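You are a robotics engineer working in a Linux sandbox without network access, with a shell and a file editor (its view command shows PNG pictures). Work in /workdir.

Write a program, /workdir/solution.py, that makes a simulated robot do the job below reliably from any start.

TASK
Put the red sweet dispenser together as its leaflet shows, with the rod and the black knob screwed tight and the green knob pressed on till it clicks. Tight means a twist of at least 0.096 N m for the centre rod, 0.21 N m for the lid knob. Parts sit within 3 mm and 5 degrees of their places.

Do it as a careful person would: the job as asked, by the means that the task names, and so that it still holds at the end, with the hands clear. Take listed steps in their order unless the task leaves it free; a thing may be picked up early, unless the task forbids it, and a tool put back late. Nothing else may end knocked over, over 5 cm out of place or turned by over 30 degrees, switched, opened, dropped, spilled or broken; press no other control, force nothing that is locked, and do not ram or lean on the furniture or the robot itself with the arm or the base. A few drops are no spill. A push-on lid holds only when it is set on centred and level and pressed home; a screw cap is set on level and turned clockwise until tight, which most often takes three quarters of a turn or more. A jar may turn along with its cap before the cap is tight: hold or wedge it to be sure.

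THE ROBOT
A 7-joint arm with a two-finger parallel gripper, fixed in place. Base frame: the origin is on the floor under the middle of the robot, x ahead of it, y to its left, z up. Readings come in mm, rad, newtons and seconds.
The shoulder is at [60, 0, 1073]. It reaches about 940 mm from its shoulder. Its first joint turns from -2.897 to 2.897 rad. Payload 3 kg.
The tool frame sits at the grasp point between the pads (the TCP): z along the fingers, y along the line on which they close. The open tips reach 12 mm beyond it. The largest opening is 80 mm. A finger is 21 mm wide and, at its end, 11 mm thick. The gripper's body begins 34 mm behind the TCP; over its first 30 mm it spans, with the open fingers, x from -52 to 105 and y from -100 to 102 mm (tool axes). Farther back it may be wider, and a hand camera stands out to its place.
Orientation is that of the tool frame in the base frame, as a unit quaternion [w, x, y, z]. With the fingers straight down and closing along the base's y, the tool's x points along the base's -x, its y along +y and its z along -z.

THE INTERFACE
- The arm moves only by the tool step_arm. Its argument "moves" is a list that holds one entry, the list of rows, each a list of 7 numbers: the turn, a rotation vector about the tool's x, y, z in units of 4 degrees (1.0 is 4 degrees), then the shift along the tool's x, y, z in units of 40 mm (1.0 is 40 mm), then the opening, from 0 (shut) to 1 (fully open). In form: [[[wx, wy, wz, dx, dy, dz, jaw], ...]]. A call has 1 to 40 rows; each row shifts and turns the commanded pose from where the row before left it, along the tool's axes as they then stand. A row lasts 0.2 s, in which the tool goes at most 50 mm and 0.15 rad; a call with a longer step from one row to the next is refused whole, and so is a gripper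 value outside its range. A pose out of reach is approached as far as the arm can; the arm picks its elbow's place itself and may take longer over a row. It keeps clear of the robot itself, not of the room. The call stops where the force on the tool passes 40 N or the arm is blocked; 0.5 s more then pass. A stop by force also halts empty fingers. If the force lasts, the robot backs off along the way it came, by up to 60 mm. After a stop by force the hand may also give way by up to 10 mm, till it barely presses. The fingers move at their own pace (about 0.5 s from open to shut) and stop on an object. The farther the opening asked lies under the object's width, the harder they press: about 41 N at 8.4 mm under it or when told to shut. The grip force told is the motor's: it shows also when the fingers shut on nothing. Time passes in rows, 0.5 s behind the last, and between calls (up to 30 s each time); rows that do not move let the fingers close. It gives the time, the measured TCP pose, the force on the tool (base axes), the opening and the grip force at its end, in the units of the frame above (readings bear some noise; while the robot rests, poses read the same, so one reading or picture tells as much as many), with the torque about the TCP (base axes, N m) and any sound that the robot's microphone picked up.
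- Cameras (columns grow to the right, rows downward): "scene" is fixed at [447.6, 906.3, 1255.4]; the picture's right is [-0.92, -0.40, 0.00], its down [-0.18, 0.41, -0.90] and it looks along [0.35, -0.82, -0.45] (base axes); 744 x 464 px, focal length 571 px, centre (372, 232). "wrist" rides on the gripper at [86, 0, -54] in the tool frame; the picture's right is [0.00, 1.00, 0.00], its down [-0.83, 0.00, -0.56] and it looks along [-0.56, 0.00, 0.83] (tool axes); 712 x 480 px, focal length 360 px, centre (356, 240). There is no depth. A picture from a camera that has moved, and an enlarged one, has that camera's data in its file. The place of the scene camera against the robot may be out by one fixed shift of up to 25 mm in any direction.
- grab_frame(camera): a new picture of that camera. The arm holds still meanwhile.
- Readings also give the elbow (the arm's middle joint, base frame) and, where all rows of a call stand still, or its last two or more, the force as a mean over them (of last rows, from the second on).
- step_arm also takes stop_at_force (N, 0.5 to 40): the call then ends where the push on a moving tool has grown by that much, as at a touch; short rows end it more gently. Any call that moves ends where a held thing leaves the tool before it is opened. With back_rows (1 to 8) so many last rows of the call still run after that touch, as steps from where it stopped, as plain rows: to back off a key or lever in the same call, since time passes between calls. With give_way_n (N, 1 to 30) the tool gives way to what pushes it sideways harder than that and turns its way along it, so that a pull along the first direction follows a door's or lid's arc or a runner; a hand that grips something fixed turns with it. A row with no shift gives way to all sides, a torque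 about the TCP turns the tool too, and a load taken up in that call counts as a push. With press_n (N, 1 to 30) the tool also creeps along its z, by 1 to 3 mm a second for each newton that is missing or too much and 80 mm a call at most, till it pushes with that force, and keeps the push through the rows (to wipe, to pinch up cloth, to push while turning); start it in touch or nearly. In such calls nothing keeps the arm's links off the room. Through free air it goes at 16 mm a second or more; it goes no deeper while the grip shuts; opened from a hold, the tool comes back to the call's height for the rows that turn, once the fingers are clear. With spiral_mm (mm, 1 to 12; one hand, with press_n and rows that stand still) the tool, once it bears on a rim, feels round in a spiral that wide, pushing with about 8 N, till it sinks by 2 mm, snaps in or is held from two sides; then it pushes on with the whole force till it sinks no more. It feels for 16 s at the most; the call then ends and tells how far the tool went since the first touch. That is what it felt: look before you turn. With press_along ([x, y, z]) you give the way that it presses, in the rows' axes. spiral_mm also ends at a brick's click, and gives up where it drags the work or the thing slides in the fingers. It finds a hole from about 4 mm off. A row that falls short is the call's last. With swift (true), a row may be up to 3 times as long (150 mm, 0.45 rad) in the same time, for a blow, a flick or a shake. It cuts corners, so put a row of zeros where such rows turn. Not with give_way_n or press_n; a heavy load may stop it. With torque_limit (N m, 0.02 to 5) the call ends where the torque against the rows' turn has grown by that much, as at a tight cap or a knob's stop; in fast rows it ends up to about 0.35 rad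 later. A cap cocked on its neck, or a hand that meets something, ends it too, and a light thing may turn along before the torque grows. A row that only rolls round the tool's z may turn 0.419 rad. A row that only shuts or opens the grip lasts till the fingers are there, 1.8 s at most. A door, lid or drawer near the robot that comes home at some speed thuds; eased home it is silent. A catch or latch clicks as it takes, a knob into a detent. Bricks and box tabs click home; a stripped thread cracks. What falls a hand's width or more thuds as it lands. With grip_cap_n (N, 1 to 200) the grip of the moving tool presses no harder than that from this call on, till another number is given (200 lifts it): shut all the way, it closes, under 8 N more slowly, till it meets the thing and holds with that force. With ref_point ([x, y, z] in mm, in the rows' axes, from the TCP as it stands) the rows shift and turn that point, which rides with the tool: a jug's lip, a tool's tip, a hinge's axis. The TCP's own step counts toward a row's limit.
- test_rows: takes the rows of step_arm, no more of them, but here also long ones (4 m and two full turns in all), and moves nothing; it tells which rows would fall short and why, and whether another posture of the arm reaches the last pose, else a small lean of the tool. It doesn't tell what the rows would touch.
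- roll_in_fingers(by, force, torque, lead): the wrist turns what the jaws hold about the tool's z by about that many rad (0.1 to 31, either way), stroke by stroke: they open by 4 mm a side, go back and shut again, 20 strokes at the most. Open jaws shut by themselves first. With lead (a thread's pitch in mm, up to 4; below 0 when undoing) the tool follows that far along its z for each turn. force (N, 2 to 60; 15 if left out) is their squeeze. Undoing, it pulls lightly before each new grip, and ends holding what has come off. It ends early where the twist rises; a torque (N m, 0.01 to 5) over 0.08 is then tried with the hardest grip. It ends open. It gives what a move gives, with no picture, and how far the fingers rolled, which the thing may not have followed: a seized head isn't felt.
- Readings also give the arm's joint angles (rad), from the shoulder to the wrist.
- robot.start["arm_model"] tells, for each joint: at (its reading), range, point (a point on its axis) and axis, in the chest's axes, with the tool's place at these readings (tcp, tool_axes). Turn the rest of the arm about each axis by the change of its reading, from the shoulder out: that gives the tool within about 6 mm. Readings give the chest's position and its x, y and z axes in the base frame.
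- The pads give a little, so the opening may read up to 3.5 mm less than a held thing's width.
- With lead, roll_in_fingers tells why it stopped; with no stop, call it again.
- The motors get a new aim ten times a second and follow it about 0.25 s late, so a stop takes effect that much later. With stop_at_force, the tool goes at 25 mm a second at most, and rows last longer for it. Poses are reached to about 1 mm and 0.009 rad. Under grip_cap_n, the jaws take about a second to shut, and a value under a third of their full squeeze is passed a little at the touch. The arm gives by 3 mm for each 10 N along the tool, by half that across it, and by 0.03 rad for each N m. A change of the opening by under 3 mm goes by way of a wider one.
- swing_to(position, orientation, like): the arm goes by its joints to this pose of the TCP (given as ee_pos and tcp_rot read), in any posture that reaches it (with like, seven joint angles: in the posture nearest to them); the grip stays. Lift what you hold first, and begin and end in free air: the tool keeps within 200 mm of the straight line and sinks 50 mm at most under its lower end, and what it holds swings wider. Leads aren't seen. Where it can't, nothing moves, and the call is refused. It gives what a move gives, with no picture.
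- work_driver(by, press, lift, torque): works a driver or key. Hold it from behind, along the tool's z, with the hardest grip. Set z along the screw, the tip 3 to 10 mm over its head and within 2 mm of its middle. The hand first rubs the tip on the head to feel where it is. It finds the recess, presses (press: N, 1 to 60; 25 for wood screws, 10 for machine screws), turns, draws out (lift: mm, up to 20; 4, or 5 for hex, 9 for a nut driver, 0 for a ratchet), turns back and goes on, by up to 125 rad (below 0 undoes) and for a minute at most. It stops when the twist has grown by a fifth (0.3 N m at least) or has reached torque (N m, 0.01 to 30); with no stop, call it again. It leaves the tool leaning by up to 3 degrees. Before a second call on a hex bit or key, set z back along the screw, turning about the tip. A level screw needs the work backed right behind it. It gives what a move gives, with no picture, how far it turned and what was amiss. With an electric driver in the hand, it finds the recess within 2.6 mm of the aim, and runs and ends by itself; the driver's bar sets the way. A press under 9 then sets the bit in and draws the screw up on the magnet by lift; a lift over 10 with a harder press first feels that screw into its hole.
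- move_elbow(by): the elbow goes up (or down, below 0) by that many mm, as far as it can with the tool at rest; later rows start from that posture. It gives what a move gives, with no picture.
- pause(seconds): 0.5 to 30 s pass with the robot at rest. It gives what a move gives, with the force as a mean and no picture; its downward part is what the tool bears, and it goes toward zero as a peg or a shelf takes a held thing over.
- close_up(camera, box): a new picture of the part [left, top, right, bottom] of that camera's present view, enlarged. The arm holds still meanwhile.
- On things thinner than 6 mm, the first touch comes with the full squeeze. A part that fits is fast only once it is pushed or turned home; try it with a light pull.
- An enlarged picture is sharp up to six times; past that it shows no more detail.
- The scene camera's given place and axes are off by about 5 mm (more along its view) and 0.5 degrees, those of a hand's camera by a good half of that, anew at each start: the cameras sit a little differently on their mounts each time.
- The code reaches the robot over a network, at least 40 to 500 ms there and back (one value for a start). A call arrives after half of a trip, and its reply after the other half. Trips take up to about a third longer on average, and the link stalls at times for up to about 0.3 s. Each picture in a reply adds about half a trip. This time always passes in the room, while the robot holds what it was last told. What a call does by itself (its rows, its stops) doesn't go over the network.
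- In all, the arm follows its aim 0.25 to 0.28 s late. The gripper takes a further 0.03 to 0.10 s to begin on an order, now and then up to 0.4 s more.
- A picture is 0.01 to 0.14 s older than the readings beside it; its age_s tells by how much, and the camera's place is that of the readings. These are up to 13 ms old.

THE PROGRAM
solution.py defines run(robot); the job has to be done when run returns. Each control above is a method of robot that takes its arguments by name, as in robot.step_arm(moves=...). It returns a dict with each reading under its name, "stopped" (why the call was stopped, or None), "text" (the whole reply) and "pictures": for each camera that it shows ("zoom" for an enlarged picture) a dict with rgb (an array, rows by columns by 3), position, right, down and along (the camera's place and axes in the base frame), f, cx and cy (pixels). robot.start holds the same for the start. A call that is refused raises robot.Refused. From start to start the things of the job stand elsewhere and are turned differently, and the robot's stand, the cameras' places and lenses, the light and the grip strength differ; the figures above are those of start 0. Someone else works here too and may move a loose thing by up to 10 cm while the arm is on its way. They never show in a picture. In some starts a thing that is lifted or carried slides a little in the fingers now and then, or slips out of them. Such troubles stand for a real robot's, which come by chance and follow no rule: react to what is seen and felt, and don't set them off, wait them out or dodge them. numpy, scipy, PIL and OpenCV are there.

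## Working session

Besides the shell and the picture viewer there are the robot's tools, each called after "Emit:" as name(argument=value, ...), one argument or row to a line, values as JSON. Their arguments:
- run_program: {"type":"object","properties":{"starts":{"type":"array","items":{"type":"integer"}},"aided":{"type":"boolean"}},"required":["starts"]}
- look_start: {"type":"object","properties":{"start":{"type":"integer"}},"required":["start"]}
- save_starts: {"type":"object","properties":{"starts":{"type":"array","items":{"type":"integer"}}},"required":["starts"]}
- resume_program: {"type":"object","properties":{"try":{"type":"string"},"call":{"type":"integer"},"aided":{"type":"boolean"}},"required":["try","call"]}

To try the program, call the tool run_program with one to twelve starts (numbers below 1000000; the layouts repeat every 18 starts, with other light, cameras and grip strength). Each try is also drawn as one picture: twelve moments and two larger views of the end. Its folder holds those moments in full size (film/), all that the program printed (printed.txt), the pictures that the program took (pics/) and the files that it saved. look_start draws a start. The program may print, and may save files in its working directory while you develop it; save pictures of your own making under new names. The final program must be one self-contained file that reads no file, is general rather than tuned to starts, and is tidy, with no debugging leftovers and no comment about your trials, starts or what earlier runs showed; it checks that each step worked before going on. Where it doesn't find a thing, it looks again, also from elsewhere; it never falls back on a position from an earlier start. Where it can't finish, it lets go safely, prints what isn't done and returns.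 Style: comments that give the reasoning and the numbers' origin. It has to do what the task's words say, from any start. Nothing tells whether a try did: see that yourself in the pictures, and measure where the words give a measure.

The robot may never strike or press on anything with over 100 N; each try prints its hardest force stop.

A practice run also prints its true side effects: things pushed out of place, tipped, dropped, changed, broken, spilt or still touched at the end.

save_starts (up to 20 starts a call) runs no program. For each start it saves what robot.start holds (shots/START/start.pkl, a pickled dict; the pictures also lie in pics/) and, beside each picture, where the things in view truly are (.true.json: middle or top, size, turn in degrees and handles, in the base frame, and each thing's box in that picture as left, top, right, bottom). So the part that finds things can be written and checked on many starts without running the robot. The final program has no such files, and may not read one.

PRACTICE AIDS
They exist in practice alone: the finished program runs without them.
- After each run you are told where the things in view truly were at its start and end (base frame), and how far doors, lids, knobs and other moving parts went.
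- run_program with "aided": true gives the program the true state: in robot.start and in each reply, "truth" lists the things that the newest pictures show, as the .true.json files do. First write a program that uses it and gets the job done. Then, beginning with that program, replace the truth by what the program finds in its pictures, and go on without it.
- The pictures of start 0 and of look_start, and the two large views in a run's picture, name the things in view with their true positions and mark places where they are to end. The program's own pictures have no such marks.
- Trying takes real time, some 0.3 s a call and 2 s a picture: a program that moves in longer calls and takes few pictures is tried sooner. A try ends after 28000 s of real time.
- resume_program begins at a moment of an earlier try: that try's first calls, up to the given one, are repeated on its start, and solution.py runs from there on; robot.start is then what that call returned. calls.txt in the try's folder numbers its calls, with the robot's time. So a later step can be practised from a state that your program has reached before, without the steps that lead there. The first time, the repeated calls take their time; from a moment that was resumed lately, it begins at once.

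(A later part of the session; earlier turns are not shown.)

Emit:
run_program(
  starts=[306,307,308,309,310,311,312],
  aided=false,
)

```text
start 306: the program ran to its end; ended at 1316 s after 537 calls; force stops 0; side effects: none; picture: runs/061_start306/film.png
truly, at the start (base frame, mm): drive gear middle [660.0, -276.0, 750.0], turned -153.0 degrees; portion wheel middle [608.0, 404.0, 753.0], turned -157.0 degrees; guard plate middle [628.0, 247.0, 747.0], turned -129.0 degrees; dispenser drum middle [860.0, 402.0, 795.0], turned -66.0 degrees; dispenser lid middle [808.0, 253.0, 752.0], turned -90.0 degrees; catch cup middle [638.0, -147.0, 757.0], turned -160.0 degrees; centre rod middle [846.0, -200.0, 816.0], turned -83.0 degrees; lid knob middle [853.0, 14.0, 750.0], turned -159.0 degrees; turning knob middle [718.0, -184.0, 752.0], turned -17.0 degrees; dispenser base middle [694.0, 81.0, 795.0], turned -90.0 degrees
truly, at the end (base frame, mm): portion wheel middle [732.0, 106.0, 824.0], turned 174.0 degrees; guard plate middle [720.0, 106.0, 835.0], turned -92.0 degrees; dispenser drum middle [732.0, 105.0, 891.0], turned -153.0 degrees; dispenser lid middle [733.0, 105.0, 952.0], turned 160.0 degrees; catch cup middle [623.0, 104.0, 765.0], turned -139.0 degrees; centre rod middle [733.0, 105.0, 908.0], turned 34.0 degrees; lid knob middle [733.0, 105.0, 974.0], turned -23.0 degrees; turning knob middle [733.0, 11.0, 812.0], turned -67.0 degrees; dispenser base middle [694.0, 81.0, 795.0], turned -90.0 degrees
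Setback with the black knob: it isn't where it was.
Setback with the black knob: it doesn't come up.
Setback with the drum: it doesn't go in.
The dispenser is put together.

start 307: the program ran to its end; ended at 923 s after 335 calls; force stops 0; side effects: none; picture: runs/061_start307/film.png
truly, at the start (base frame, mm): drive gear middle [592.0, -215.0, 750.0], turned 85.0 degrees; portion wheel middle [565.0, 394.0, 753.0], turned -167.0 degrees; guard plate middle [489.0, 240.0, 747.0], turned 118.0 degrees; dispenser drum middle [834.0, 360.0, 795.0], turned -113.0 degrees; dispenser lid middle [653.0, 223.0, 752.0], turned -124.0 degrees; catch cup middle [474.0, -155.0, 757.0], turned 50.0 degrees; centre rod middle [712.0, -238.0, 816.0], turned -77.0 degrees; lid knob middle [706.0, -330.0, 750.0], turned 166.0 degrees; turning knob middle [646.0, -322.0, 752.0], turned -113.0 degrees
truly, at the end (base frame, mm): drive gear middle [633.0, 55.0, 816.0], turned 116.0 degrees; portion wheel middle [633.0, 55.0, 824.0], turned 163.0 degrees; guard plate middle [621.0, 55.0, 835.0], turned -90.0 degrees; dispenser drum middle [633.0, 55.0, 891.0], turned -162.0 degrees; dispenser lid middle [633.0, 56.0, 952.0], turned -63.0 degrees; catch cup middle [524.0, 54.0, 765.0], turned 80.0 degrees; centre rod middle [633.0, 55.0, 908.0], turned 45.0 degrees; lid knob middle [633.0, 55.0, 974.0], turned -8.0 degrees; turning knob middle [633.0, -39.0, 812.0], turned 67.0 degrees; dispenser base middle [594.0, 31.0, 795.0], turned -90.0 degrees
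Setback with the black knob: it can't be gripped as its seat needs.
The dispenser is put together.

start 308: the program ran to its end; ended at 923 s after 362 calls; force stops 0; side effects: none; picture: runs/061_start308/film.png
truly, at the start (base frame, mm): drive gear middle [484.0, 304.0, 750.0], turned -84.0 degrees; portion wheel middle [133.0, 743.0, 753.0], turned -146.0 degrees; guard plate middle [174.0, 586.0, 747.0], turned -124.0 degrees; dispenser drum middle [243.0, 834.0, 795.0], turned 122.0 degrees; dispenser lid middle [312.0, 690.0, 752.0], turned -37.0 degrees; catch cup middle [589.0, 243.0, 757.0], turned -117.0 degrees; centre rod middle [660.0, 298.0, 816.0], turned -46.0 degrees; lid knob middle [665.0, 399.0, 750.0], turned 4.0 degrees; turning knob middle [562.0, 489.0, 752.0], turned -146.0 degrees; dispenser base middle [363.0, 477.0, 795.0], turned -45.0 degrees
truly, at the end (base frame, mm): drive gear middle [373.0, 522.0, 816.0], turned -69.0 degrees; portion wheel middle [373.0, 522.0, 824.0], turned -151.0 degrees; guard plate middle [365.0, 515.0, 835.0], turned -44.0 degrees; dispenser drum middle [373.0, 523.0, 891.0], turned 69.0 degrees; dispenser lid middle [373.0, 523.0, 952.0], turned -56.0 degrees; catch cup middle [296.0, 444.0, 765.0], turned -32.0 degrees; centre rod middle [373.0, 522.0, 908.0], turned 35.0 degrees; lid knob middle [373.0, 522.0, 974.0], turned 171.0 degrees; turning knob middle [439.0, 456.0, 812.0], turned 148.0 degrees; dispenser base middle [362.0, 478.0, 795.0], turned -45.0 degrees
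Setback with the green knob: it can't be gripped as its seat needs.
The dispenser is put together.

start 309: the program ran to its end; ended at 848 s after 304 calls; force stops 0; side effects: none; picture: runs/061_start309/film.png
truly, at the start (base frame, mm): drive gear middle [314.0, -445.0, 750.0], turned 68.0 degrees; portion wheel middle [625.0, -34.0, 753.0], turned 7.0 degrees; guard plate middle [540.0, -131.0, 747.0], turned 138.0 degrees; dispenser drum middle [834.0, -241.0, 795.0], turned -126.0 degrees; dispenser lid middle [641.0, -220.0, 752.0], turned -46.0 degrees; catch cup middle [217.0, -507.0, 757.0], turned 70.0 degrees; centre rod middle [396.0, -644.0, 816.0], turned -134.0 degrees; lid knob middle [304.0, -576.0, 750.0], turned -160.0 degrees; turning knob middle [325.0, -704.0, 752.0], turned -88.0 degrees; dispenser base middle [477.0, -363.0, 795.0], turned -135.0 degrees; peg board middle [436.0, -602.0, 754.0], turned -134.0 degrees
truly, at the end (base frame, mm): drive gear middle [522.0, -374.0, 816.0], turned 80.0 degrees; portion wheel middle [523.0, -374.0, 824.0], turned -28.0 degrees; guard plate middle [515.0, -364.0, 835.0], turned -139.0 degrees; dispenser drum middle [522.0, -373.0, 891.0], turned -171.0 degrees; dispenser lid middle [523.0, -373.0, 952.0], turned -61.0 degrees; catch cup middle [444.0, -295.0, 765.0], turned 94.0 degrees; centre rod middle [522.0, -373.0, 908.0], turned -17.0 degrees; lid knob middle [522.0, -373.0, 974.0], turned 16.0 degrees; turning knob middle [456.0, -440.0, 812.0], turned 67.0 degrees; dispenser base middle [477.0, -363.0, 795.0], turned -135.0 degrees
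The dispenser is put together.

start 310: the program ran to its end; ended at 1041 s after 383 calls; force stops 0; side effects: none; picture: runs/061_start310/film.png
truly, at the start (base frame, mm): drive gear middle [626.0, 84.0, 750.0], turned 20.0 degrees; portion wheel middle [280.0, 399.0, 753.0], turned 20.0 degrees; guard plate middle [387.0, 285.0, 747.0], turned -132.0 degrees; dispenser drum middle [373.0, 528.0, 795.0], turned -85.0 degrees; dispenser lid middle [477.0, 399.0, 752.0], turned 137.0 degrees; catch cup middle [705.0, -64.0, 757.0], turned -91.0 degrees; centre rod middle [781.0, 114.0, 816.0], turned -48.0 degrees; lid knob middle [537.0, 47.0, 750.0], turned 122.0 degrees; turning knob middle [867.0, 31.0, 752.0], turned -17.0 degrees; dispenser base middle [504.0, 194.0, 795.0], turned -45.0 degrees
truly, at the end (base frame, mm): drive gear middle [517.0, 241.0, 816.0], turned -56.0 degrees; portion wheel middle [517.0, 241.0, 824.0], turned -17.0 degrees; guard plate middle [507.0, 233.0, 835.0], turned -47.0 degrees; dispenser drum middle [517.0, 241.0, 891.0], turned -110.0 degrees; dispenser lid middle [516.0, 241.0, 952.0], turned 91.0 degrees; catch cup middle [437.0, 165.0, 765.0], turned 55.0 degrees; centre rod middle [517.0, 241.0, 908.0], turned 57.0 degrees; lid knob middle [517.0, 241.0, 974.0], turned -86.0 degrees; turning knob middle [581.0, 173.0, 812.0], turned 156.0 degrees; dispenser base middle [505.0, 197.0, 795.0], turned -46.0 degrees; dispenser leaflet middle [715.0, 411.0, 873.0], turned -45.0 degrees
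Setback with the cup: it doesn't go in.
The dispenser is put together.

start 311: the program ran to its end; ended at 2362 s after 751 calls; force stops 0; side effects: none; picture: runs/061_start311/film.png
truly, at the start (base frame, mm): drive gear middle [427.0, 326.0, 750.0], turned 57.0 degrees; portion wheel middle [35.0, 653.0, 753.0], turned 54.0 degrees; guard plate middle [142.0, 560.0, 747.0], turned -54.0 degrees; dispenser drum middle [139.0, 799.0, 795.0], turned 167.0 degrees; dispenser lid middle [256.0, 687.0, 752.0], turned -55.0 degrees; catch cup middle [545.0, 299.0, 757.0], turned -21.0 degrees; centre rod middle [585.0, 407.0, 816.0], turned -53.0 degrees; lid knob middle [516.0, 375.0, 750.0], turned -68.0 degrees; turning knob middle [544.0, 199.0, 752.0], turned -123.0 degrees
truly, at the end (base frame, mm): drive gear middle [338.0, 558.0, 816.0], turned 82.0 degrees; portion wheel middle [35.0, 653.0, 753.0], turned 54.0 degrees; guard plate middle [142.0, 560.0, 747.0], turned -54.0 degrees; dispenser drum middle [139.0, 799.0, 795.0], turned 167.0 degrees; dispenser lid middle [256.0, 687.0, 752.0], turned -55.0 degrees; catch cup middle [545.0, 299.0, 757.0], turned -21.0 degrees; centre rod middle [585.0, 407.0, 816.0], turned -53.0 degrees; lid knob middle [516.0, 375.0, 750.0], turned -68.0 degrees; turning knob middle [544.0, 199.0, 752.0], turned -123.0 degrees; dispenser base middle [327.0, 513.0, 795.0], turned -45.0 degrees
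Setback with the wheel: it isn't to be seen.
Setback with the wheel: it isn't to be seen.
Setback with the wheel: it isn't to be seen.
Setback with the wheel: it isn't to be seen.
Setback with the wheel: it isn't to be seen.
Setback with the wheel: it isn't to be seen.
Setback with the wheel: it isn't to be seen.
Setback with the wheel: it isn't to be seen.
Setback with the wheel: it isn't to be seen.
Setback with the wheel: it isn't to be seen.
Not done: wheel, guard, rod, drum, lid, black knob, green knob, cup (10 setbacks with the wheel).

start 312: the program ran to its end; ended at 944 s after 363 calls; force stops 0; side effects: none; picture: runs/061_start312/film.png
truly, at the start (base frame, mm): drive gear middle [387.0, 346.0, 750.0], turned -163.0 degrees; portion wheel middle [42.0, 650.0, 753.0], turned -45.0 degrees; guard plate middle [149.0, 567.0, 747.0], turned -56.0 degrees; dispenser drum middle [144.0, 789.0, 795.0], turned 120.0 degrees; catch cup middle [495.0, 262.0, 757.0], turned 48.0 degrees; centre rod middle [649.0, 358.0, 816.0], turned -42.0 degrees; lid knob middle [698.0, 383.0, 750.0], turned -84.0 degrees; turning knob middle [394.0, 651.0, 752.0], turned -109.0 degrees
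truly, at the end (base frame, mm): portion wheel middle [338.0, 557.0, 824.0], turned -70.0 degrees; guard plate middle [330.0, 548.0, 835.0], turned -45.0 degrees; dispenser drum middle [338.0, 558.0, 891.0], turned 94.0 degrees; dispenser lid middle [338.0, 557.0, 952.0], turned -130.0 degrees; catch cup middle [260.0, 480.0, 765.0], turned 83.0 degrees; centre rod middle [338.0, 557.0, 908.0], turned 52.0 degrees; lid knob middle [338.0, 557.0, 974.0], turned 73.0 degrees; turning knob middle [404.0, 491.0, 812.0], turned 6.0 degrees; dispenser base middle [327.0, 513.0, 795.0], turned -45.0 degrees
Setback with the black knob: it can't be gripped as its seat needs.
The dispenser is put together.
```

```bash
cd /workdir; cmp solution.py my/final_061.py && echo is061; export OMP_NUM_THREADS=1; timeout 15 python3 - <<'EOF'
import glob,cv2,numpy as np
fs=sorted(glob.glob('runs/061_start311/pics/*.png')); fs=[fs[i] for i in range(20,min(len(fs),32))]
ims=[cv2.resize(cv2.imread(f),(400,270)) for f in fs]
cv2.imwrite('my/t1.png',np.vstack([np.hstack(ims[i:i+4]) for i in range(0,12,4)]))
EOF
```

```text
is061
```

View /workdir/my/t1.png

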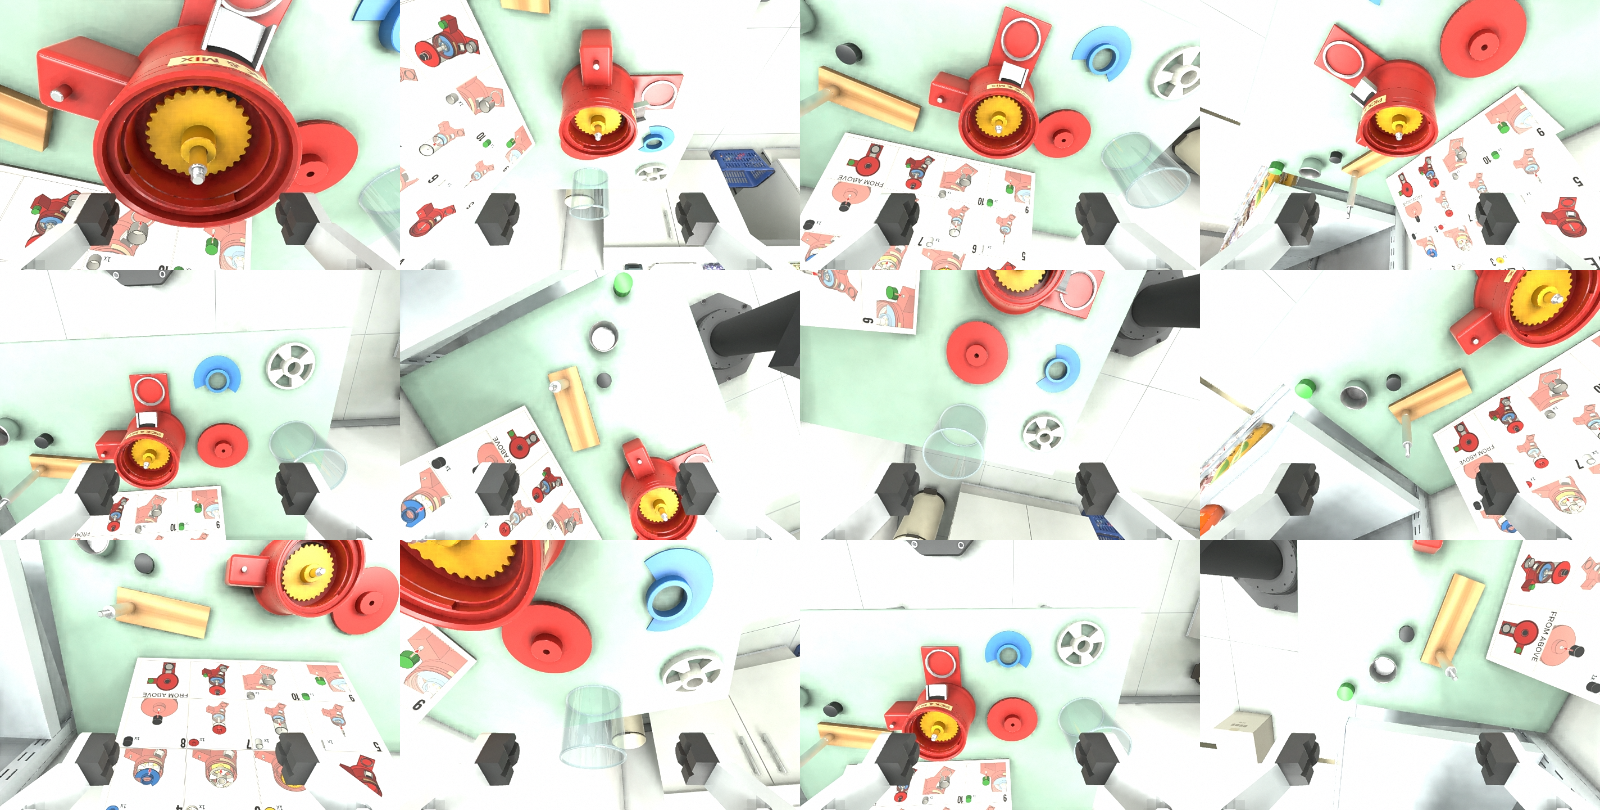

